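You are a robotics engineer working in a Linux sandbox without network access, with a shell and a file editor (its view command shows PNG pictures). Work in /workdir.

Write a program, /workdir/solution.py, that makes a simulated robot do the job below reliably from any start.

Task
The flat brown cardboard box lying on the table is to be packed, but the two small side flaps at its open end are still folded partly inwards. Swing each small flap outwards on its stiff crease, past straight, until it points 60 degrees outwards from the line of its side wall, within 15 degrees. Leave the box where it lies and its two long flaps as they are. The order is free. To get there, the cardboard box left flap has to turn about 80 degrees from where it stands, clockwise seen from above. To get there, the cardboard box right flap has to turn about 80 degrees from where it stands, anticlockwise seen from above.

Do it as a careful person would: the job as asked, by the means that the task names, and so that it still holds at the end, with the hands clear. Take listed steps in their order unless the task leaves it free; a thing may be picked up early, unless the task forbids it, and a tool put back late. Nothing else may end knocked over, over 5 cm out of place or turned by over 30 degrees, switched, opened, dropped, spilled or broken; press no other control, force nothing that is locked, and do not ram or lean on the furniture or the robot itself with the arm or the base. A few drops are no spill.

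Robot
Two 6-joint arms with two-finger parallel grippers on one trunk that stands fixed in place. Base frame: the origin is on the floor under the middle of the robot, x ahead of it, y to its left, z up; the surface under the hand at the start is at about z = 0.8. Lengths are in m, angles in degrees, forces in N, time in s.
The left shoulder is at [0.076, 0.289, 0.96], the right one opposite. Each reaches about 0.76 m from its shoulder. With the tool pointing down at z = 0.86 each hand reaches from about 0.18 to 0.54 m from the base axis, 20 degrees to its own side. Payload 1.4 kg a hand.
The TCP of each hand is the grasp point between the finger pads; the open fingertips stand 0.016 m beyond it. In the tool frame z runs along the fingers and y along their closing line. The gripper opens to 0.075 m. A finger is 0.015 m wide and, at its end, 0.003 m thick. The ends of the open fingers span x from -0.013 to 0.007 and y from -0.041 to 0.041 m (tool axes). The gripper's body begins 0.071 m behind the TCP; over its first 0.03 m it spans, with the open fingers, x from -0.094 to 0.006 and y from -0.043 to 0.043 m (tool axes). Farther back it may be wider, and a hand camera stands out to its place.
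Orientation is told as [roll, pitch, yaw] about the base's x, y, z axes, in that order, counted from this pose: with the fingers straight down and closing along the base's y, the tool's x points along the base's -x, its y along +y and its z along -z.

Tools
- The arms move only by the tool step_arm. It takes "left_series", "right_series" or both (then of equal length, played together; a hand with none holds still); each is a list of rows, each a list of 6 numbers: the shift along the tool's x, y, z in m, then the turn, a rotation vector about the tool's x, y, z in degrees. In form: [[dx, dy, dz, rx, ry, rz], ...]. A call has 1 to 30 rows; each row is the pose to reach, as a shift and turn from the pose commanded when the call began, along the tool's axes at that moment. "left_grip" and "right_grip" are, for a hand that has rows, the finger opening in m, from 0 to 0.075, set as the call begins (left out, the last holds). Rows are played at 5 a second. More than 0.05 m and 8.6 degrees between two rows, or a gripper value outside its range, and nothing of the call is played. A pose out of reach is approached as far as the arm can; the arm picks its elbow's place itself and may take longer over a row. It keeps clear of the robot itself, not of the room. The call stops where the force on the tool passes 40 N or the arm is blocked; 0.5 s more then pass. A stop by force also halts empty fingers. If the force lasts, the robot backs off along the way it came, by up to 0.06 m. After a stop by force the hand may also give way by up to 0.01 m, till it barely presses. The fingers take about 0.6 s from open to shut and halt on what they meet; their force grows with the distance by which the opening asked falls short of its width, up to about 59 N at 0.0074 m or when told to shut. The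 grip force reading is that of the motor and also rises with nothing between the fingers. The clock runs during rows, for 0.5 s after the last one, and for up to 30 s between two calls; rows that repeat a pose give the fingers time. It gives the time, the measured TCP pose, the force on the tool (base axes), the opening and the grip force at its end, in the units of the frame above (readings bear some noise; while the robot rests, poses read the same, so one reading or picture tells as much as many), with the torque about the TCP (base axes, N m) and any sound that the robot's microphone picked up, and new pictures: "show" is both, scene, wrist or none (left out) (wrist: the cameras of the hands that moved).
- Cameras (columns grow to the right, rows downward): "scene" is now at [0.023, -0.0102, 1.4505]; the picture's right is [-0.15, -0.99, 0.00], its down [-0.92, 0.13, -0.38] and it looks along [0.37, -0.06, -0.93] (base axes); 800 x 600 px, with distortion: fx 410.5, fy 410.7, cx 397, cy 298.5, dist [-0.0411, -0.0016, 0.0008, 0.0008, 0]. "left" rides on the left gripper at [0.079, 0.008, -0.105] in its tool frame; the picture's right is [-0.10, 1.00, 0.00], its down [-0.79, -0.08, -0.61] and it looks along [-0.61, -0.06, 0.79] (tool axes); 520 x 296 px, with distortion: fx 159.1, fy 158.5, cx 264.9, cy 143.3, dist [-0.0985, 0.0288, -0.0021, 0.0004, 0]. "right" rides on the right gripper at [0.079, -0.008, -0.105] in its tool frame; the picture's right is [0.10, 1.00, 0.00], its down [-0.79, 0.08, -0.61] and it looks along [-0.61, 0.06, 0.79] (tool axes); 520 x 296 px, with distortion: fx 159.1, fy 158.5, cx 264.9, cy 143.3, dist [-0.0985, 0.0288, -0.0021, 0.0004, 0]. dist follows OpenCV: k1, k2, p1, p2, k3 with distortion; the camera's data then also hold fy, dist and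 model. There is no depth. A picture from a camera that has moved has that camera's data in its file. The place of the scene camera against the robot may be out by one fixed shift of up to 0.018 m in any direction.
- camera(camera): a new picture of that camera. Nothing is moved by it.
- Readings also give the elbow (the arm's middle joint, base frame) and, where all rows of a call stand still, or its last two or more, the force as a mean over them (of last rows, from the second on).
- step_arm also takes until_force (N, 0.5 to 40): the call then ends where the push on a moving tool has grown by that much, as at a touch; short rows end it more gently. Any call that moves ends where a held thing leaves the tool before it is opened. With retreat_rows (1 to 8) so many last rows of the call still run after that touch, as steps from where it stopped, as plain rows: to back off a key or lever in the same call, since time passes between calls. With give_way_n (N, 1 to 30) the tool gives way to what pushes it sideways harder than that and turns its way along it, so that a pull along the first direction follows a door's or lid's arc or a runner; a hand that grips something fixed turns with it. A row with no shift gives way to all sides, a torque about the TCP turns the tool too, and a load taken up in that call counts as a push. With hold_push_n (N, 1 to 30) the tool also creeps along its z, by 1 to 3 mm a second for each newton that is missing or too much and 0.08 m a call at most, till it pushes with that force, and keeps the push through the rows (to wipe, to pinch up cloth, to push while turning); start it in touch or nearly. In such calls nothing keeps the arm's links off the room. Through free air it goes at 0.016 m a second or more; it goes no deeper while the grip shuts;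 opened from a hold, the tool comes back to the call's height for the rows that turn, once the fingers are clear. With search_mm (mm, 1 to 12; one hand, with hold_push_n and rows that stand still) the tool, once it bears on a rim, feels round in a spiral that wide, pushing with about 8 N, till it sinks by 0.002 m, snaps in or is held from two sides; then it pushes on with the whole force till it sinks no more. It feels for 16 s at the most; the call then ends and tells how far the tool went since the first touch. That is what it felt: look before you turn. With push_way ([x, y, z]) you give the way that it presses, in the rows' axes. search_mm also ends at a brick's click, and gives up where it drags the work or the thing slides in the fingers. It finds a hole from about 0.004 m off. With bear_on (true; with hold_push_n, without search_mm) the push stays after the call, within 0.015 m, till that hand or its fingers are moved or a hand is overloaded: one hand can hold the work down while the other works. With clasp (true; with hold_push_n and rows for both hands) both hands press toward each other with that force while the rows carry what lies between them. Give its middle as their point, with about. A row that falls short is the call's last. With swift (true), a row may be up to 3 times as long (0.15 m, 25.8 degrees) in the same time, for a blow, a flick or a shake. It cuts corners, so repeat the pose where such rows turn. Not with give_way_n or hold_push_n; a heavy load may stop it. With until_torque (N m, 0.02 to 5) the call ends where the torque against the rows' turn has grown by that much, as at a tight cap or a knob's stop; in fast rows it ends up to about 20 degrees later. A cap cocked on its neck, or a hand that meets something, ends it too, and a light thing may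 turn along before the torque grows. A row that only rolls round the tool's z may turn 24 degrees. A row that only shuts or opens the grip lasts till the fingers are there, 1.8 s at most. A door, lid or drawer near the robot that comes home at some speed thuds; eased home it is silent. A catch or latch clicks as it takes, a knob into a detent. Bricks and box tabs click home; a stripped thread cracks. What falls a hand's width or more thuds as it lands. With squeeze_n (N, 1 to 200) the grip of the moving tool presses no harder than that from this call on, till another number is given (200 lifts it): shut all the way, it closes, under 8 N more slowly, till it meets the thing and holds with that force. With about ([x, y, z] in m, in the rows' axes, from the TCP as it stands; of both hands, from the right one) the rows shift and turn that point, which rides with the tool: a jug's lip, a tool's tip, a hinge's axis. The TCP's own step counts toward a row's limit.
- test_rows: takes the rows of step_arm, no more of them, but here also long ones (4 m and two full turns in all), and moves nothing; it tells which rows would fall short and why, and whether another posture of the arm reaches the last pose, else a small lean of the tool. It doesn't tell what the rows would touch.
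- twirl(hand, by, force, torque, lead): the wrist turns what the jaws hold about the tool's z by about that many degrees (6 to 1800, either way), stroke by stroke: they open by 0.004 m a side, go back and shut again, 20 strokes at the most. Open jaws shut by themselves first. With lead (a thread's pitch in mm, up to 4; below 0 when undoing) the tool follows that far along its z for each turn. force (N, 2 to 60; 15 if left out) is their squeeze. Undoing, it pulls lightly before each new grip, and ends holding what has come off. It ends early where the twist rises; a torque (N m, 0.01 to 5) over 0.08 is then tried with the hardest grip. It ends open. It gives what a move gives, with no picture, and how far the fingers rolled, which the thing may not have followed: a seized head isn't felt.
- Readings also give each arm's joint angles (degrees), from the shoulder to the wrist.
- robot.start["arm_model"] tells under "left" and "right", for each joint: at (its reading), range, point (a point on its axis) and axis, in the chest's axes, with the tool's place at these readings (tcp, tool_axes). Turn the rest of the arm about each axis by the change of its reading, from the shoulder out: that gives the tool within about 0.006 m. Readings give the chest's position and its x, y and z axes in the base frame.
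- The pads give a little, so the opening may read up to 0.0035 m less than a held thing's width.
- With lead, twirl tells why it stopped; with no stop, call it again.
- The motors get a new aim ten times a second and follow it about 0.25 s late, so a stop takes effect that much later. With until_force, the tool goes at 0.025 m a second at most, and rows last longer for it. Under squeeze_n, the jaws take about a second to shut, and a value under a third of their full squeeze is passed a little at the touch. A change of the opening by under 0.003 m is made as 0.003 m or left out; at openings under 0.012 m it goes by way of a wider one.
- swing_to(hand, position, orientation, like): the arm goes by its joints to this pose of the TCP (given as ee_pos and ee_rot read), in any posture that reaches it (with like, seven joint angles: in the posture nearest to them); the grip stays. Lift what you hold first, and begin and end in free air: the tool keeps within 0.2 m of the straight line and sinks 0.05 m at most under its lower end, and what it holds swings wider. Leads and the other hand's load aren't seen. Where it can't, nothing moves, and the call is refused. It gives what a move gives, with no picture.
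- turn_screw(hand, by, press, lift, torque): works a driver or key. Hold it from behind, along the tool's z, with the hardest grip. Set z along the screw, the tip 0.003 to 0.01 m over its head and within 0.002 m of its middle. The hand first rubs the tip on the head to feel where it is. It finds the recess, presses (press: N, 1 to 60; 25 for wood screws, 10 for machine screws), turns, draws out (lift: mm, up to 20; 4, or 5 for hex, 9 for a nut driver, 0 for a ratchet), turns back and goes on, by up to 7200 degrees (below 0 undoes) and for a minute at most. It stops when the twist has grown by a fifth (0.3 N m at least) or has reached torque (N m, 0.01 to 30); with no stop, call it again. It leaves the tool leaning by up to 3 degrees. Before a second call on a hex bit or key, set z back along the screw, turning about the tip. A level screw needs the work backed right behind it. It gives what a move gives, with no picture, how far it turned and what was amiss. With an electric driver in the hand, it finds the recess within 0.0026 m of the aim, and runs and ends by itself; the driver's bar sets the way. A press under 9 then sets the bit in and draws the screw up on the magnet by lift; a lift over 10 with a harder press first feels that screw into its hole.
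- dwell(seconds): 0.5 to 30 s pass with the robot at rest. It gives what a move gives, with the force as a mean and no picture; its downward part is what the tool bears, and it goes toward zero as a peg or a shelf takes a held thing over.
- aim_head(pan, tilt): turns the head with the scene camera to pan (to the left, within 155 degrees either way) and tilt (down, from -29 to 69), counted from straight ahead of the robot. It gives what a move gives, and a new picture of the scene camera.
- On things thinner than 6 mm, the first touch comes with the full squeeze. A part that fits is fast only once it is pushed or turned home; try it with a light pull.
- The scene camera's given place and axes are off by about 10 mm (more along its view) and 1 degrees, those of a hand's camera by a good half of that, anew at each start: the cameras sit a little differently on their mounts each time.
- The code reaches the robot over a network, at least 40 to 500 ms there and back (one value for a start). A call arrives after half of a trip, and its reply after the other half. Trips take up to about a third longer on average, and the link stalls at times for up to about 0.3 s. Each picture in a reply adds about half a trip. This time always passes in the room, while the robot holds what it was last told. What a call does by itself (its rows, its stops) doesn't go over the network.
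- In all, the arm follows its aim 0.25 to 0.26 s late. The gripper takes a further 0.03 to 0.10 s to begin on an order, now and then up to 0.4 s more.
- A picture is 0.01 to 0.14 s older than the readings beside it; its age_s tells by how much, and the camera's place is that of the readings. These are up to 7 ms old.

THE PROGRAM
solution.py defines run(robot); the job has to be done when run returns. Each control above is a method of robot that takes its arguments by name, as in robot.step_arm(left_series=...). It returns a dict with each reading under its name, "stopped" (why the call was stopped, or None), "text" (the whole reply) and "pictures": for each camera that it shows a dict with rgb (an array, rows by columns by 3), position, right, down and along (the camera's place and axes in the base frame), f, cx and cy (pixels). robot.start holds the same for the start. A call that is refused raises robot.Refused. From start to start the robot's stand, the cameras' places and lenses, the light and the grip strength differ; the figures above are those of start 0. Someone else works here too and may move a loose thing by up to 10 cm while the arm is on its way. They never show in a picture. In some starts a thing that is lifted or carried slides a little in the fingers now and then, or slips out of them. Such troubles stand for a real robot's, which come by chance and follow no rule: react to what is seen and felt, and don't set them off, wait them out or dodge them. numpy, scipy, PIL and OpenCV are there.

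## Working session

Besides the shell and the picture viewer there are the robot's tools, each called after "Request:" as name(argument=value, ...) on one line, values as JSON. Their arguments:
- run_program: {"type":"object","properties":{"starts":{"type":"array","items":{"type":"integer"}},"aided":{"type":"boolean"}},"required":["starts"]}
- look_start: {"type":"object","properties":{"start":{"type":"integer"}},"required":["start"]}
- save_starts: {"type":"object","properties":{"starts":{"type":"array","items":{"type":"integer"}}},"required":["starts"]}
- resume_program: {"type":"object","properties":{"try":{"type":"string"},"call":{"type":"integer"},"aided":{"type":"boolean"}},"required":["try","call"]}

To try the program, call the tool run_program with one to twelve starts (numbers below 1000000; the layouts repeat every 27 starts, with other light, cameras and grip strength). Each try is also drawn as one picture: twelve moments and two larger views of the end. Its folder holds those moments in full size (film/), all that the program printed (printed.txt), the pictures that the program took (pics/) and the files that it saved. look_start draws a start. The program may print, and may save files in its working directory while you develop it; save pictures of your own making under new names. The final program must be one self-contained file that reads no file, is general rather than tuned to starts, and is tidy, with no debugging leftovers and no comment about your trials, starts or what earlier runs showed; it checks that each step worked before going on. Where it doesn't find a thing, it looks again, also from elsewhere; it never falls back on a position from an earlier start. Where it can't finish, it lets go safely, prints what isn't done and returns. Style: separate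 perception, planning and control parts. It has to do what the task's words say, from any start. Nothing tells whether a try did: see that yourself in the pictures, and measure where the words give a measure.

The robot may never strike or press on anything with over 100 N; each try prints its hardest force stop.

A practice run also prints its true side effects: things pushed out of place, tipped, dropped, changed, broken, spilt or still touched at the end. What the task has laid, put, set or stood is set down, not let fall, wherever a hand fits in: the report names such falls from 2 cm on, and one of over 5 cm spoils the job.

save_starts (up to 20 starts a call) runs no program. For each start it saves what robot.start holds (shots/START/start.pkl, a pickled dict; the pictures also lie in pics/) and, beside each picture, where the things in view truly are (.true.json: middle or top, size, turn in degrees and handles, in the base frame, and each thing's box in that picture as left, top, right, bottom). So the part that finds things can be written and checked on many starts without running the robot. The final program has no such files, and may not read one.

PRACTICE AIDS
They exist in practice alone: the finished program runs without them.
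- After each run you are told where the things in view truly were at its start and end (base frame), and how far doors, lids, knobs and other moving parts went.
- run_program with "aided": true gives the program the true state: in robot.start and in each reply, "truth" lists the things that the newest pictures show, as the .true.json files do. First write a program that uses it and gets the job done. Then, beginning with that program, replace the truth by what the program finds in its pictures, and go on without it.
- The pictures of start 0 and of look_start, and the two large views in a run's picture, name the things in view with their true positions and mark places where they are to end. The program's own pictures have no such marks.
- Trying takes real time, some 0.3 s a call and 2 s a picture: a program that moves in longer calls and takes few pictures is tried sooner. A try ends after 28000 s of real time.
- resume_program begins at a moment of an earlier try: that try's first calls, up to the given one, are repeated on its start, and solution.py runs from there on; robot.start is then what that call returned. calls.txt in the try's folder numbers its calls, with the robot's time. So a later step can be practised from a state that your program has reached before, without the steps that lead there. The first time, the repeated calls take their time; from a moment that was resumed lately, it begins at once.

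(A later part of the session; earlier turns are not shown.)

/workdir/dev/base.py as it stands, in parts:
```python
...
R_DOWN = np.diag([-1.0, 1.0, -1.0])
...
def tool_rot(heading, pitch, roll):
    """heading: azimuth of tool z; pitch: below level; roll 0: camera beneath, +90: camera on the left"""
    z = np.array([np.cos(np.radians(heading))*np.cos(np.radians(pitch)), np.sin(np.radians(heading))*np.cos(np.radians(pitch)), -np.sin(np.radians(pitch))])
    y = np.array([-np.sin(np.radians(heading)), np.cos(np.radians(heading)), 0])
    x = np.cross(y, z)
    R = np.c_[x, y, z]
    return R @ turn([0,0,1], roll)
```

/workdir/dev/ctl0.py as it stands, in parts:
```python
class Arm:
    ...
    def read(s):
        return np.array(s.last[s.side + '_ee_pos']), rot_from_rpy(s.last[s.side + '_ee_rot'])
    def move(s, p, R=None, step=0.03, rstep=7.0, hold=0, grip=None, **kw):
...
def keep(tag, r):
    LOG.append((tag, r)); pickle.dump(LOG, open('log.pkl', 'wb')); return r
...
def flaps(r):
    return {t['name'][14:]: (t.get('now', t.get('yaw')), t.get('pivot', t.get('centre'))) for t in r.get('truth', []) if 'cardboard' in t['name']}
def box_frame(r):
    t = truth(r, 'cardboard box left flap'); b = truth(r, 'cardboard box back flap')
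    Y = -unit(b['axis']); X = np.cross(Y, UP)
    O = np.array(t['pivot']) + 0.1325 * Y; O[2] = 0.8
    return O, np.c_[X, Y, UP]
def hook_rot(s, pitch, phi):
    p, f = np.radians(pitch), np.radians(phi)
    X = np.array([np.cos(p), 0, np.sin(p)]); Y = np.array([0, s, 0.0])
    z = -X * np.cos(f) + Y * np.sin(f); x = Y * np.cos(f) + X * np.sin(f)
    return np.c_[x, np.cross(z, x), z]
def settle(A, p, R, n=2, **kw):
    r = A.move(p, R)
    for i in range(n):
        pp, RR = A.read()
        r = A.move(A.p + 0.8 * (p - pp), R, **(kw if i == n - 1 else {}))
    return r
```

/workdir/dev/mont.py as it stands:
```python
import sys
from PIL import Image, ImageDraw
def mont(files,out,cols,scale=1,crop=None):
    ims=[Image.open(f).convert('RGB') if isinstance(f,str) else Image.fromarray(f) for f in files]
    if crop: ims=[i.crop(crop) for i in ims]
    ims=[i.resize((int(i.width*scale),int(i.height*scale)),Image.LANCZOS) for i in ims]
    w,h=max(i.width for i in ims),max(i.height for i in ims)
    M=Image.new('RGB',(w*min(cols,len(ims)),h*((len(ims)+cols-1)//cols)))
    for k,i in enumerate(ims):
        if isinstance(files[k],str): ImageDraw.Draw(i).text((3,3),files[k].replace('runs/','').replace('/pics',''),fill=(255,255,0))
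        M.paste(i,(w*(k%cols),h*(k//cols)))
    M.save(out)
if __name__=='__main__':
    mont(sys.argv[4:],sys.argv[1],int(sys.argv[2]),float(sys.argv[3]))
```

View /tmp/a.png

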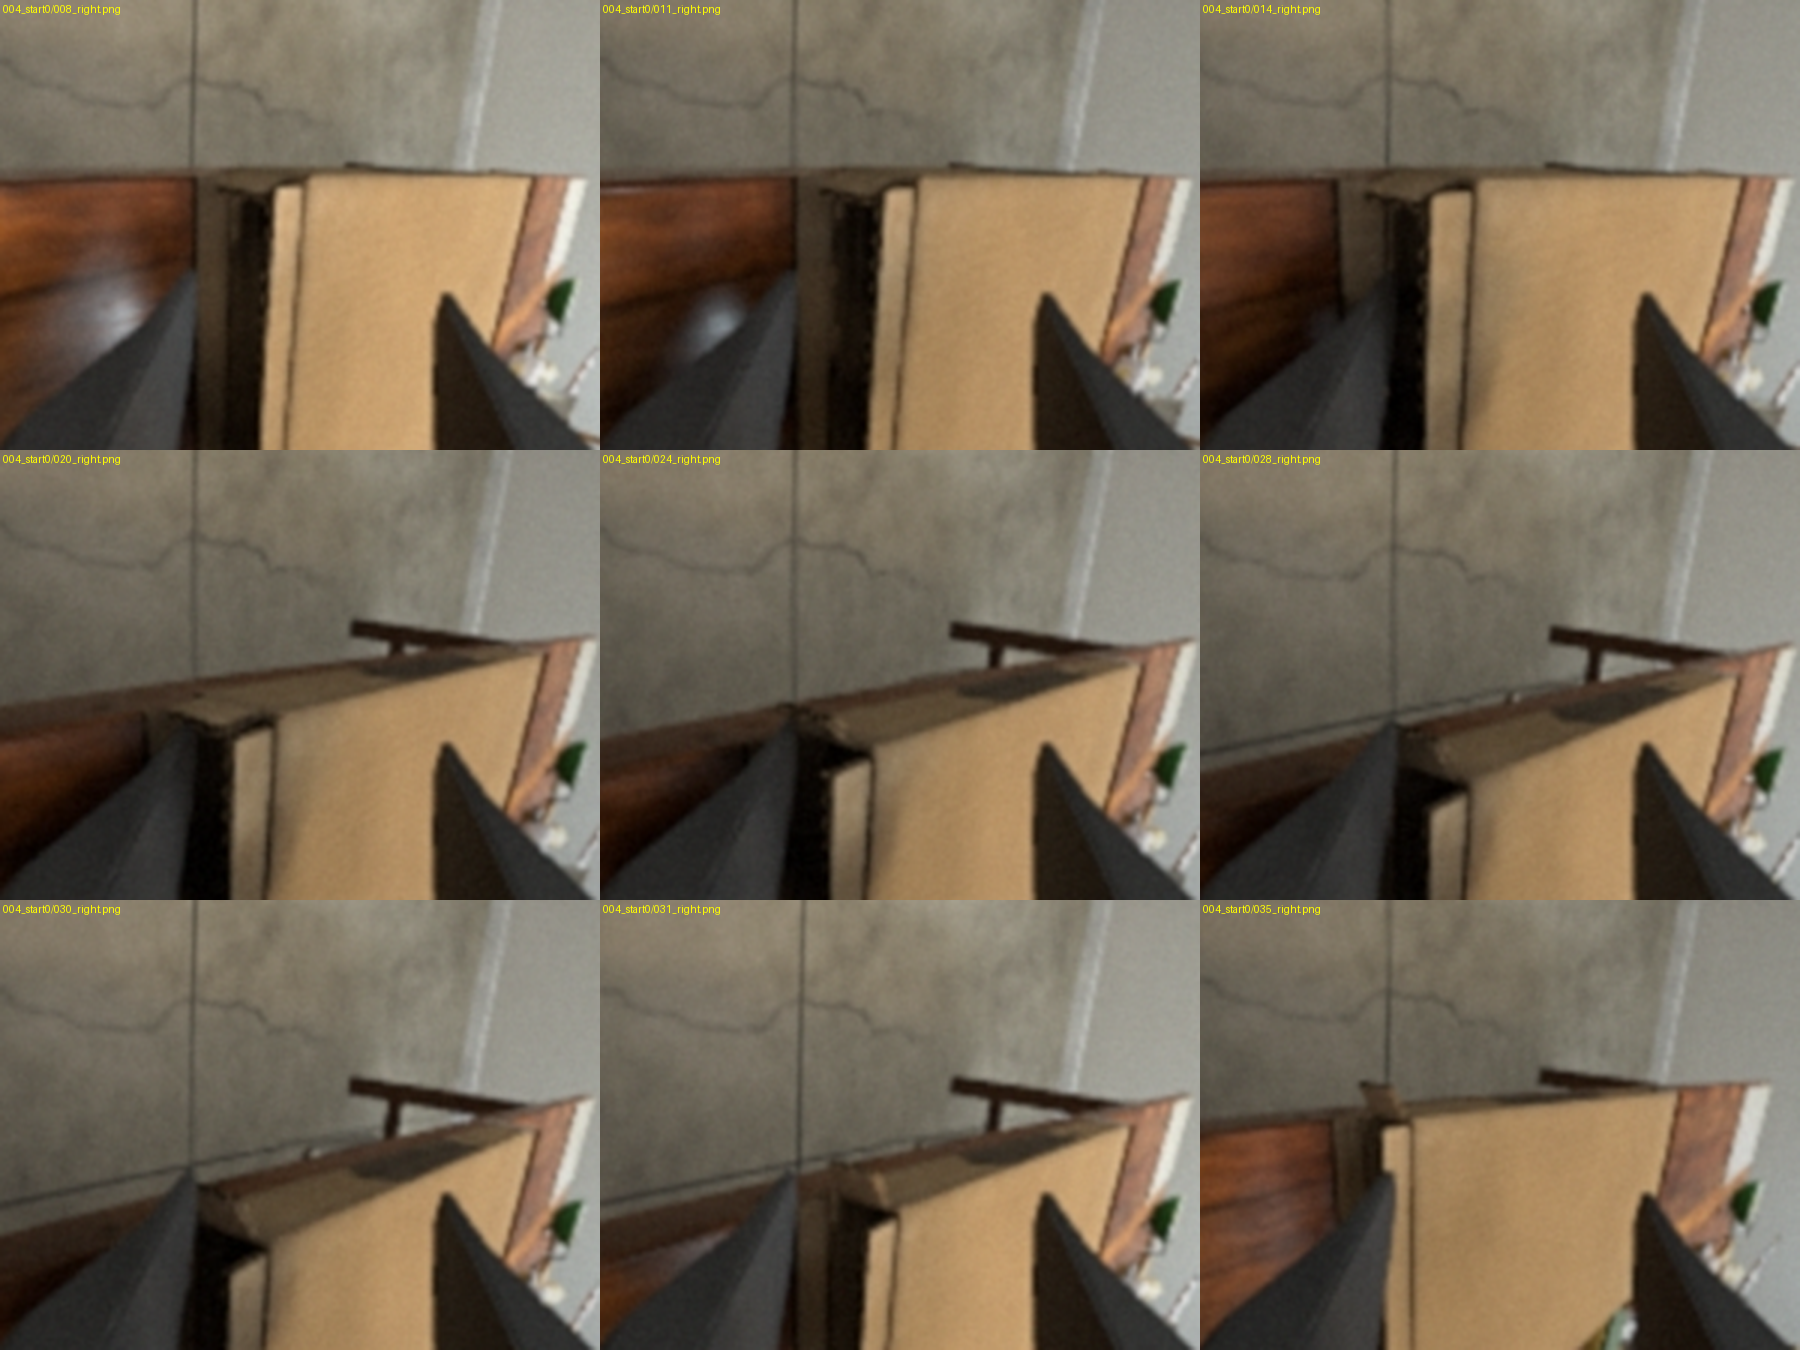

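View /tmp/b.png

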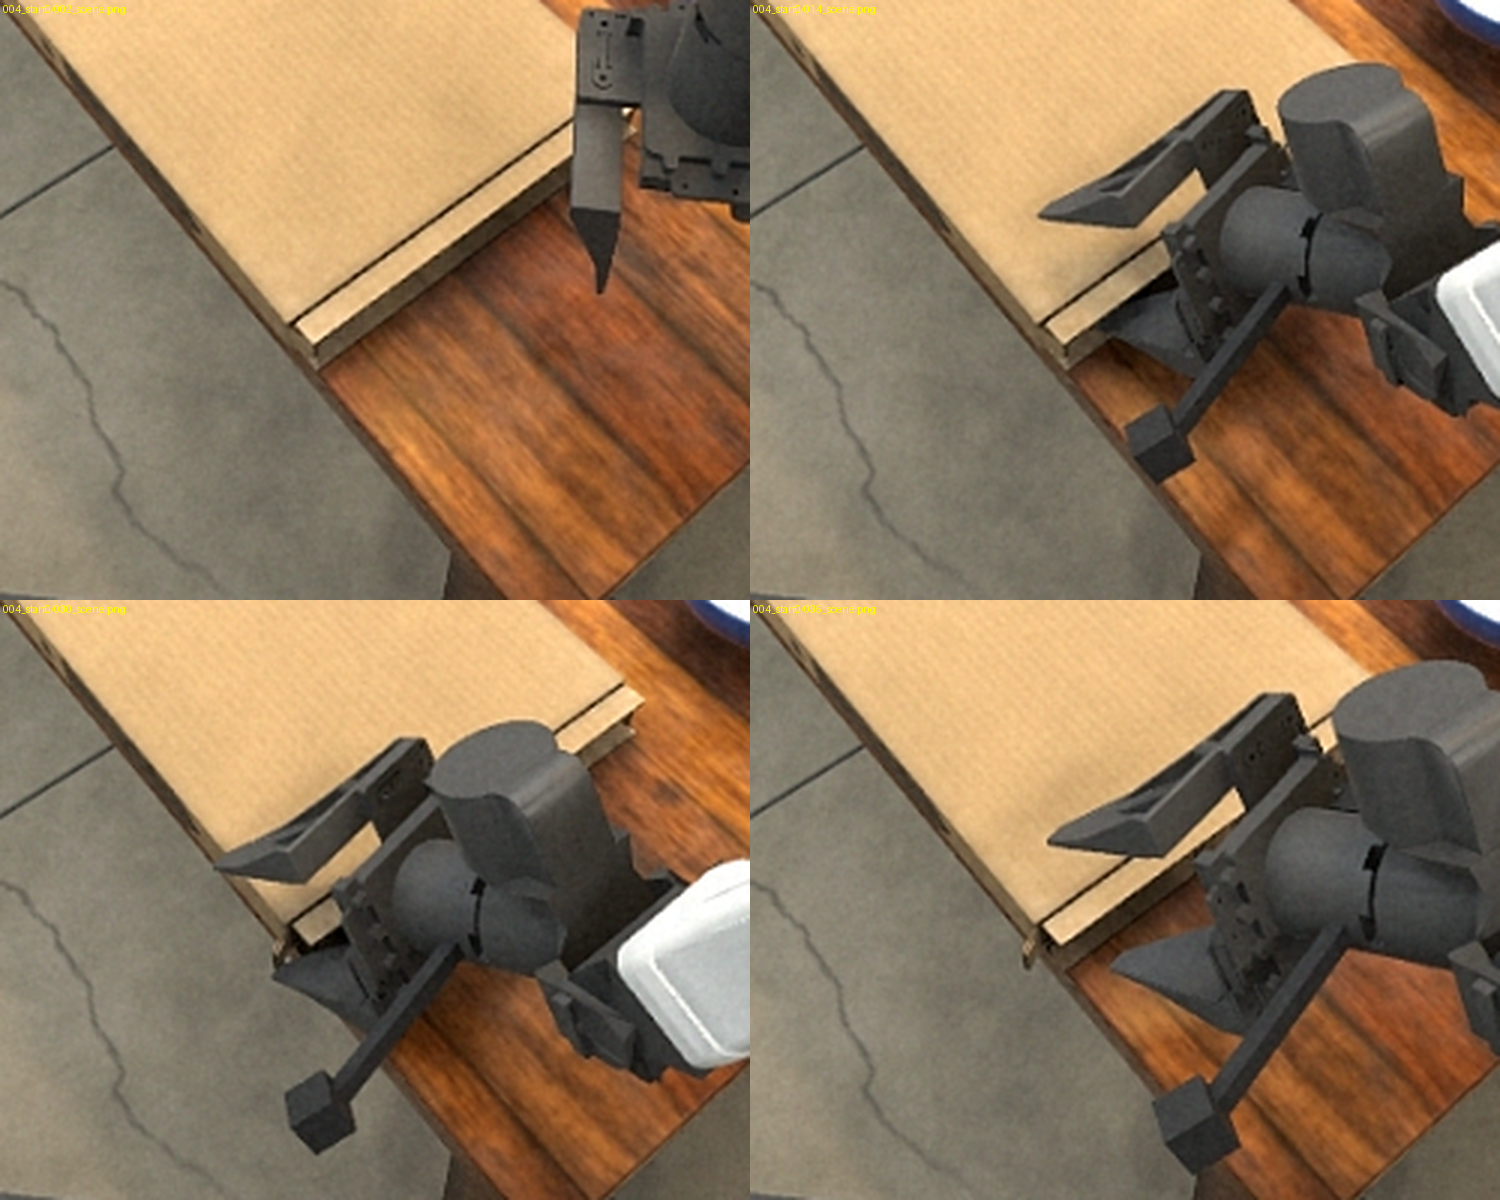

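```bash
cd /workdir/dev && cat > e3.py <<'EOF'
def run(robot):
    L, R = Arm(robot, 'left'), Arm(robot, 'right')
    O, B = box_frame(robot.start)
    L.move([0.25, 0.42, 1.0])
    r = keep('head', robot.aim_head(pan=5, tilt=55))
    R.move([0.28, -0.12, 1.0])
    for s in (-1, 1):
        Rt = B @ hook_rot(s, 38, 15); tip = np.array([0.005, s * 0.039, 0.016])
        def tcp(u, v, z): return O + B @ [u, s * (0.1325 + v), z] - Rt @ tip
        def rep(tag, r):
            p, RR = R.read(); q = B.T @ (p + RR @ tip - O); f = flaps(r)
            print(s, tag, 'tip', (np.array([q[0], s * q[1] - .1325, q[2]]) * 1000).round(1), {k[:2]: v[0] for k, v in f.items()}, f.get('', [0, 0])[1]); keep((s, tag), r)
        if s > 0:
            R.move([.33, -.03, 1.02], tool_rot(45, 50, 0))
        R.move(tcp(.06, -.025, .12), Rt)
        rep('a', settle(R, tcp(.045, -.025, .05), Rt, show='both'))
        rep('b', settle(R, tcp(.035, -.025, .016), Rt, show='both'))
        rep('c', settle(R, tcp(.008, -.025, .016), Rt, show='both'))
        for u, v in ((8, -6), (8, 0), (8, 6), (7, 10), (5, 13), (3, 14), (1, 15), (-1, 15), (-3, 15), (-5, 15)):
            rep((u, v), settle(R, tcp(u / 1000, v / 1000, .016), Rt, n=1, show='wrist'))
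        rep('d', R.move(tcp(.04, .015, .03), show='both'))
        rep('f', R.move(tcp(.05, -.02, .10), show='both'))
    R.move([.33, -.15, 1.05], tool_rot(30, 60, 0))
    R.move([.25, -.38, 1.05], R_DOWN, show='both')
EOF
cat base.py ctl0.py e3.py > ../solution.py
```

```text
(no output)
```

Request:
run_program(starts=[0], aided=true)

```text
start 0: the program ran to its end; ended at 77 s after 70 calls; force stops 0; side effects: none; picture: runs/005_start0/film.png
truly, at the start (base frame, m): cardboard box left flap middle [0.322, 0.066, 0.819], turned to -20.0 degrees (shut -90.0, open 60.0); cardboard box back flap middle [0.41, -0.028, 0.837], turned to 4.0 degrees (shut -90.0, open 60.0); cardboard box front flap middle [0.41, -0.028, 0.802], turned to -0.9 degrees (shut -90.0, open 60.0); tumbler middle [0.47, -0.279, 0.846], turned -135.0 degrees; cardboard box middle [0.567, 0.128, 0.819], turned -45.0 degrees; cereal bowl middle [0.608, -0.212, 0.834], turned -135.0 degrees; kitchen timer dial middle [0.559, -0.375, 0.848], turned to 0.0 degrees (shut 0.0, open 355.0); kitchen timer middle [0.559, -0.375, 0.817], turned -135.0 degrees
truly, at the end (base frame, m): cardboard box left flap middle [0.325, 0.079, 0.819], turned to 60.0 degrees (shut -90.0, open 60.0); cardboard box right flap middle [0.525, -0.115, 0.819], turned to 60.0 degrees (shut -90.0, open 60.0); tumbler middle [0.47, -0.279, 0.846], turned -135.0 degrees; kitchen timer dial middle [0.559, -0.375, 0.848], turned to 0.0 degrees (shut 0.0, open 355.0); kitchen timer middle [0.559, -0.375, 0.817], turned -135.0 degrees; cardboard box back flap middle [0.419, -0.024, 0.836], turned to 3.4 degrees (shut -90.0, open 60.0); cereal bowl middle [0.608, -0.212, 0.834], turned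 -135.0 degrees; cardboard box front flap middle [0.419, -0.024, 0.802], turned to -0.3 degrees (shut -90.0, open 60.0)
truly, parts that move: cardboard box left flap turns from -90 (shut) to 60 (open) degrees: -20 at the start, -20 to 60 on the way, 60 at the end; cardboard box back flap turns from -90 (shut) to 60 (open) degrees: 4 at the start, 3.4 to 4 on the way, 3.4 at the end; cardboard box front flap turns from -90 (shut) to 60 (open) degrees: -0.9 at the start, -0.9 to -0.3 on the way, -0.3 at the end; kitchen timer dial turns from 0 (shut) to 355 (open) degrees: 0 at the start, 0 to 0 on the way, 0 at the end; cardboard box right flap turns from -90 (shut) to 60 (open) degrees: -20 at the start, -20 to 60 on the way, 60 at the end
 '': -45.0} [0.566, 0.129, 0.819]
-1 (5, 13) tip [ 4.9 12.3 16.7] {'le': 60.0, 'ba': 3.9, 'fr': -0.8, '': -45.0} [0.566, 0.129, 0.819]
-1 (3, 14) tip [ 5.1 13.6 15.5] {'le': 60.0, 'ba': 3.9, 'fr': -0.8, '': -45.0} [0.566, 0.129, 0.819]
-1 (1, 15) tip [ 1.7 14.5 16. ] {'le': 60.0, 'ba': 3.8, 'fr': -0.8, '': -46.0} [0.566, 0.131, 0.819]
-1 (-1, 15) tip [ 0.7 14.4 16.4] {'le': 60.0, 'ba': 3.8, 'fr': -0.7, '': -46.0} [0.566, 0.131, 0.819]
-1 (-3, 15) tip [-3.5 14.5 16.7] {'le': 60.0, 'ba': 3.7, 'fr': -0.7, '': -46.0} [0.566, 0.133, 0.819]
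-1 (-5, 15) tip [-3.3 14.3 16.3] {'le': 60.0, 'ba': 3.7, 'fr': -0.6, '': -46.0} [0.566, 0.133, 0.819]
-1 d tip [40.4 14.4 26.9] {'le': 60.0, 'ba': 3.7, 'fr': -0.6, '': -46.0} [0.566, 0.133, 0.819]
-1 f tip [ 51.9 -19.2  94.7] {'le': 60.0, 'ba': 3.7, 'fr': -0.6, '': -46.0} [0.566, 0.133, 0.819]
1 a tip [ 44.7 -24.8  50. ] {'le': 60.0, 'ri': -20.0, 'ba': 3.7, 'fr': -0.6, '': -46.0} [0.566, 0.133, 0.819]
1 b tip [ 34.5 -24.8  16.9] {'le': 60.0, 'ri': -20.0, 'ba': 3.7, 'fr': -0.6, '': -46.0} [0.566, 0.133, 0.819]
1 c tip [  7.5 -24.6  15.9] {'le': 60.0, 'ri': -20.0, 'ba': 3.7, 'fr': -0.6, '': -46.0} [0.566, 0.133, 0.819]
1 (8, -6) tip [ 8.8 -6.  17.2] {'le': 60.0, 'ri': 4.7, 'ba': 3.7, 'fr': -0.6, '': -46.0} [0.568, 0.131, 0.819]
1 (8, 0) tip [ 8.4 -0.2 16.6] {'le': 60.0, 'ri': 31.5, 'ba': 3.7, 'fr': -0.6, '': -46.0} [0.568, 0.131, 0.819]
1 (8, 6) tip [ 8.1  6.2 18.4] {'le': 60.0, 'ri': 52.0, 'ba': 3.6, 'fr': -0.6, '': -46.0} [0.568, 0.131, 0.819]
1 (7, 10) tip [ 8.6  9.4 15.9] {'le': 60.0, 'ri': 56.6, 'ba': 3.6, 'fr': -0.6, '': -46.0} [0.568, 0.131, 0.819]
1 (5, 13) tip [ 6.  12.7 16.6] {'le': 60.0, 'ri': 60.0, 'ba': 3.6, 'fr': -0.5, '': -45.0} [0.569, 0.132, 0.819]
1 (3, 14) tip [ 3.6 13.9 16.7] {'le': 60.0, 'ri': 60.0, 'ba': 3.6, 'fr': -0.5, '': -45.0} [0.57, 0.132, 0.819]
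1 (1, 15) tip [ 1.4 14.7 17.5] {'le': 60.0, 'ri': 60.0, 'ba': 3.5, 'fr': -0.4, '': -45.0} [0.571, 0.133, 0.819]
1 (-1, 15) tip [ 0.2 15.3 16.3] {'le': 60.0, 'ri': 60.0, 'ba': 3.5, 'fr': -0.4, '': -45.0} [0.572, 0.133, 0.819]
1 (-3, 15) tip [-1.8 14.9 16.8] {'le': 60.0, 'ri': 60.0, 'ba': 3.4, 'fr': -0.4, '': -44.0} [0.572, 0.134, 0.819]
1 (-5, 15) tip [-4.4 14.9 16.7] {'le': 60.0, 'ri': 60.0, 'ba': 3.4, 'fr': -0.3, '': -44.0} [0.574, 0.135, 0.819]
1 d tip [39.6 13.9 26.3] {'le': 60.0, 'ri': 60.0, 'ba': 3.4, 'fr': -0.3, '': -44.0} [0.574, 0.135, 0.819]
1 f tip [ 52.5 -20.   93.7] {'le': 60.0, 'ri': 60.0, 'ba': 3.4, 'fr': -0.3, '': -44.0} [0.574, 0.135, 0.819]
```

```bash
cd /workdir; python3 -c "
import sys,glob; sys.path.insert(0,'dev')
from mont import mont
f=sorted(glob.glob('runs/005_start0/pics/*right.png'))[1:]
print(len(f))
mont([f[i] for i in (0,14,15,16,18,28,29)]+[f[-1]],'/tmp/a.png',2,1.6)
f=sorted(glob.glob('runs/005_start0/pics/*scene.png'))
mont([f[i] for i in (-5,-1)],'/tmp/b.png',2,2.6,(310,210,650,450))
"
```

```text
31
```

View /tmp/a.png

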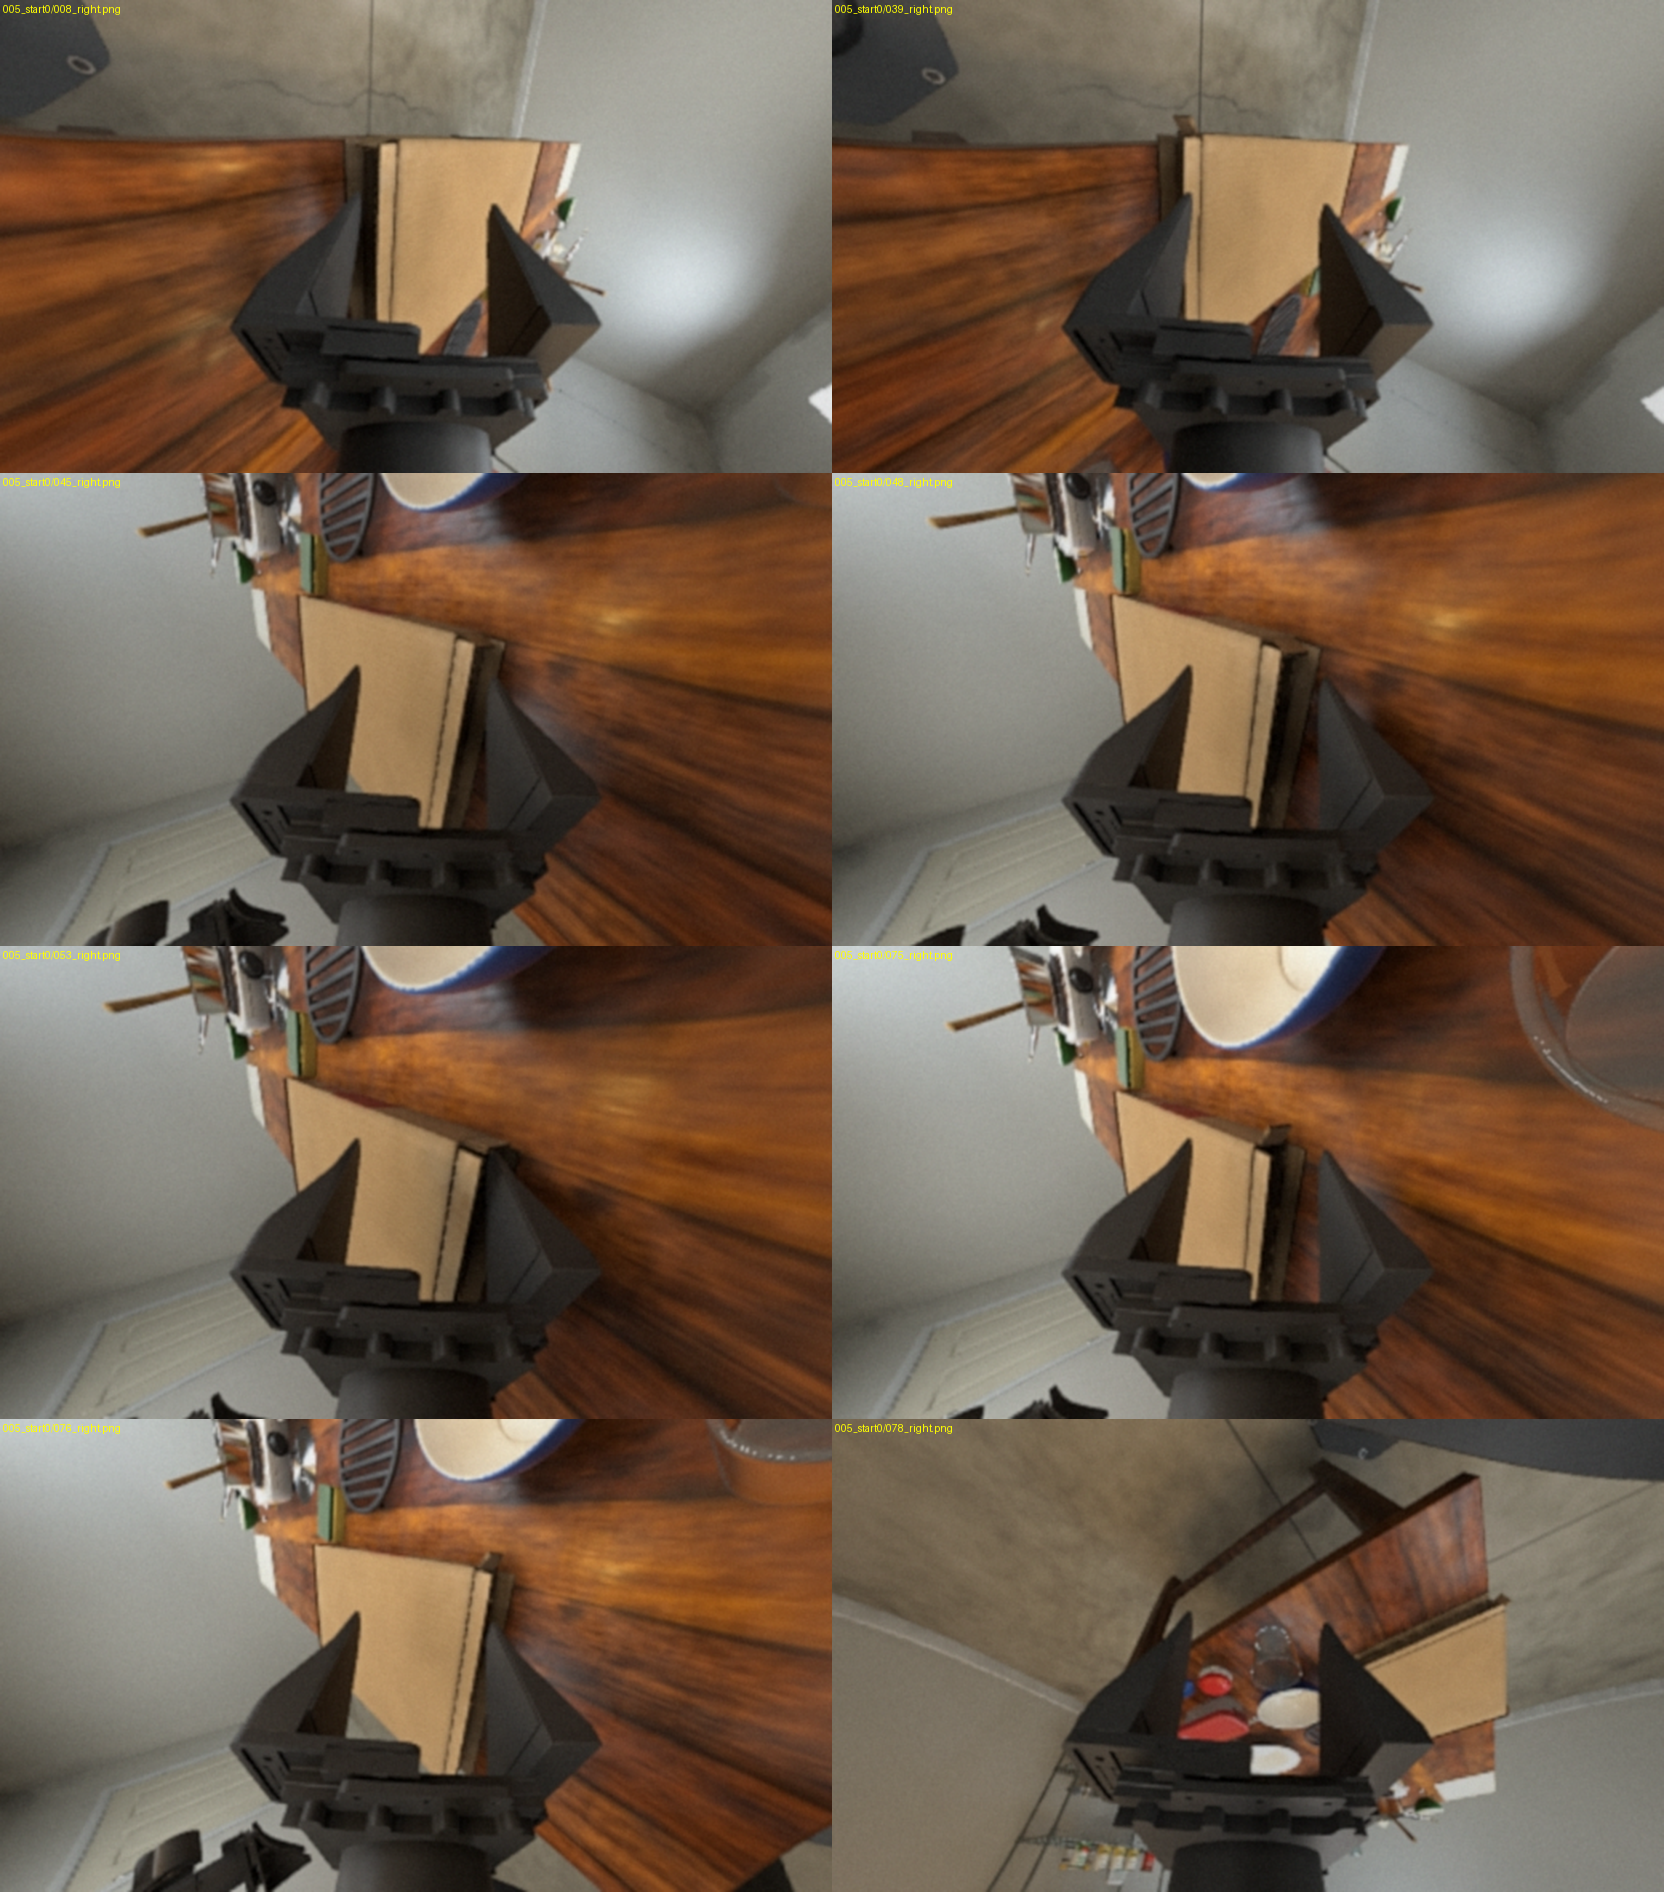

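View /tmp/b.png

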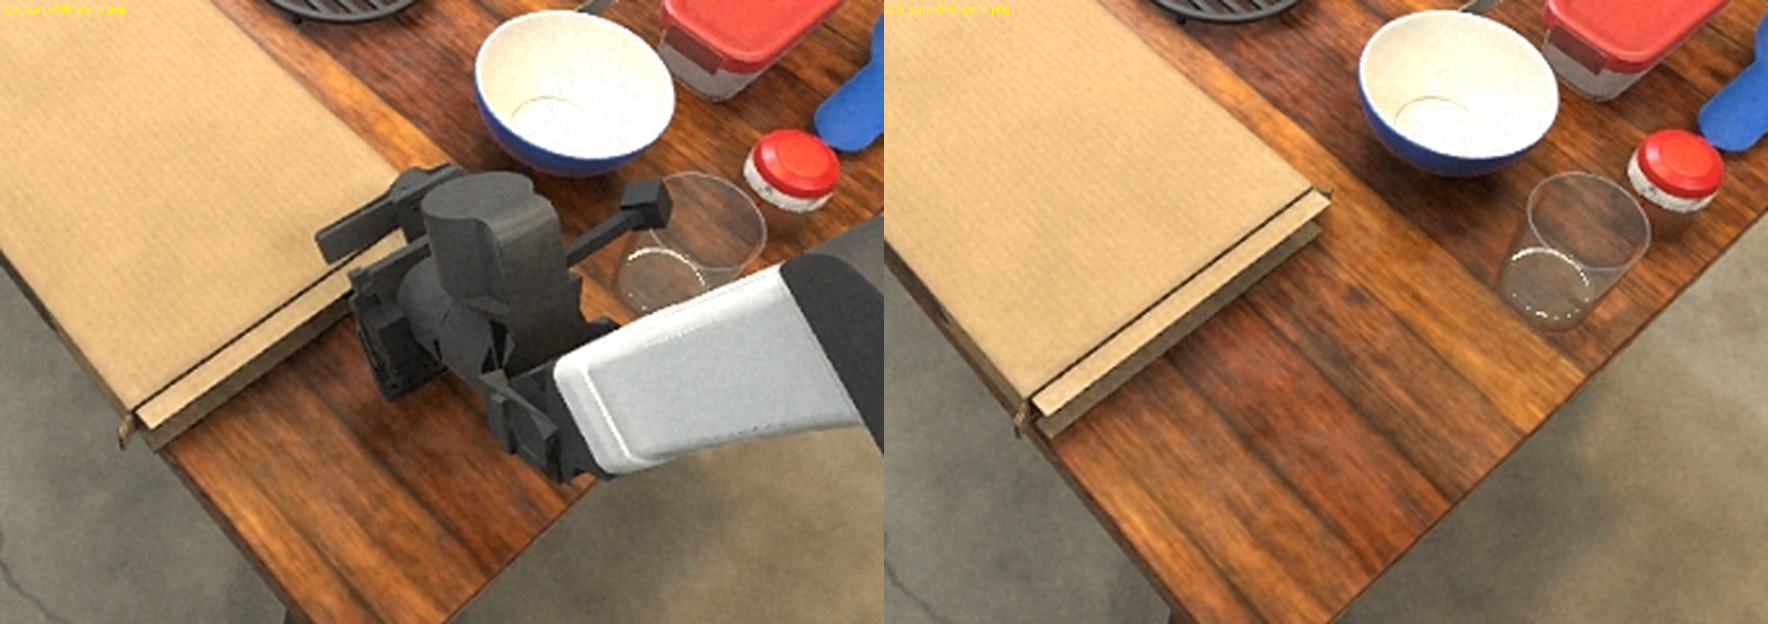

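```bash
cd /workdir/dev && cat > e4.py <<'EOF'
def run(robot):
    L, R = Arm(robot, 'left'), Arm(robot, 'right')
    O, B = box_frame(robot.start)
    keep('start', robot.start)
    L.move(L.p * [1, 1, 0] + [0, 0, 1.02]); L.move([0.22, 0.42, 1.02])
    R.move(R.p * [1, 1, 0] + [0, 0, 1.05]); R.move([0.22, -0.38, 1.05])
    r = keep('head', robot.aim_head(pan=5, tilt=55))
    R.move([0.28, -0.12, 1.05])
    rng = np.random.default_rng(int(abs(robot.start['left_ee_pos'][0]) * 1e4))
    for s in (-1, 1):
        Rt = B @ hook_rot(s, 38, 15); tip = np.array([0.005, s * 0.039, 0.016])
        def tcp(u, v, z): return O + B @ [u, s * (0.1325 + v), z] - Rt @ tip
        def rep(tag, r):
            p, RR = R.read(); q = B.T @ (p + RR @ tip - O); f = flaps(r)
            print(s, tag, 'tip', (np.array([q[0], s * q[1] - .1325, q[2]]) * 1000).round(1), {k[:2]: v[0] for k, v in f.items()}, f.get('', [0, 0])[1]); keep((s, tag), r)
        if s > 0:
            R.move([.33, -.03, 1.02], tool_rot(45, 50, 0))
        R.move(tcp(.06, -.025, .13), Rt)
        rep('V1', R.move(tcp(.06, -.025, .11), Rt, show='wrist'))
        rep('V2', R.move(tcp(.045, -.025, .05), Rt, show='wrist'))
        rep('V3', settle(R, tcp(.04, -.025, .016), Rt, n=1, show='wrist'))
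        settle(R, tcp(.008, -.025, .016), Rt, n=1)
        rep('V4', settle(R, tcp(.008, rng.uniform(0, .012), .016), Rt, n=1, show='wrist'))
        for k in range(2):
            R.move(tcp(.02, -.015, .016)); R.move(tcp(.038, -.03, .016))
            rep('I1', R.move(tcp(.035, -.055, .02), show='wrist'))
            R.move(tcp(.04, -.055, .07))
            rep('I2', R.move(tcp(-.01, -.055, .075), show='wrist'))
            R.move(tcp(.04, -.03, .07))
            rep('I3', R.move(tcp(.035, -.015, .03), show='wrist'))
            if k == 0:
                settle(R, tcp(.035, -.015, .016), Rt, n=1); settle(R, tcp(.008, -.015, .016), Rt, n=1)
                for u, v in ((8, 0), (8, 6), (6, 11), (4, 15)): R.move(tcp(u / 1000, v / 1000, .016))
        R.move(tcp(.05, -.03, .12))
    R.move([.33, -.15, 1.05], tool_rot(30, 60, 0))
    rep('end', R.move([.22, -.38, 1.05], R_DOWN, show='scene'))
EOF
cat base.py ctl0.py e4.py > ../solution.py
```

```text
(no output)
```

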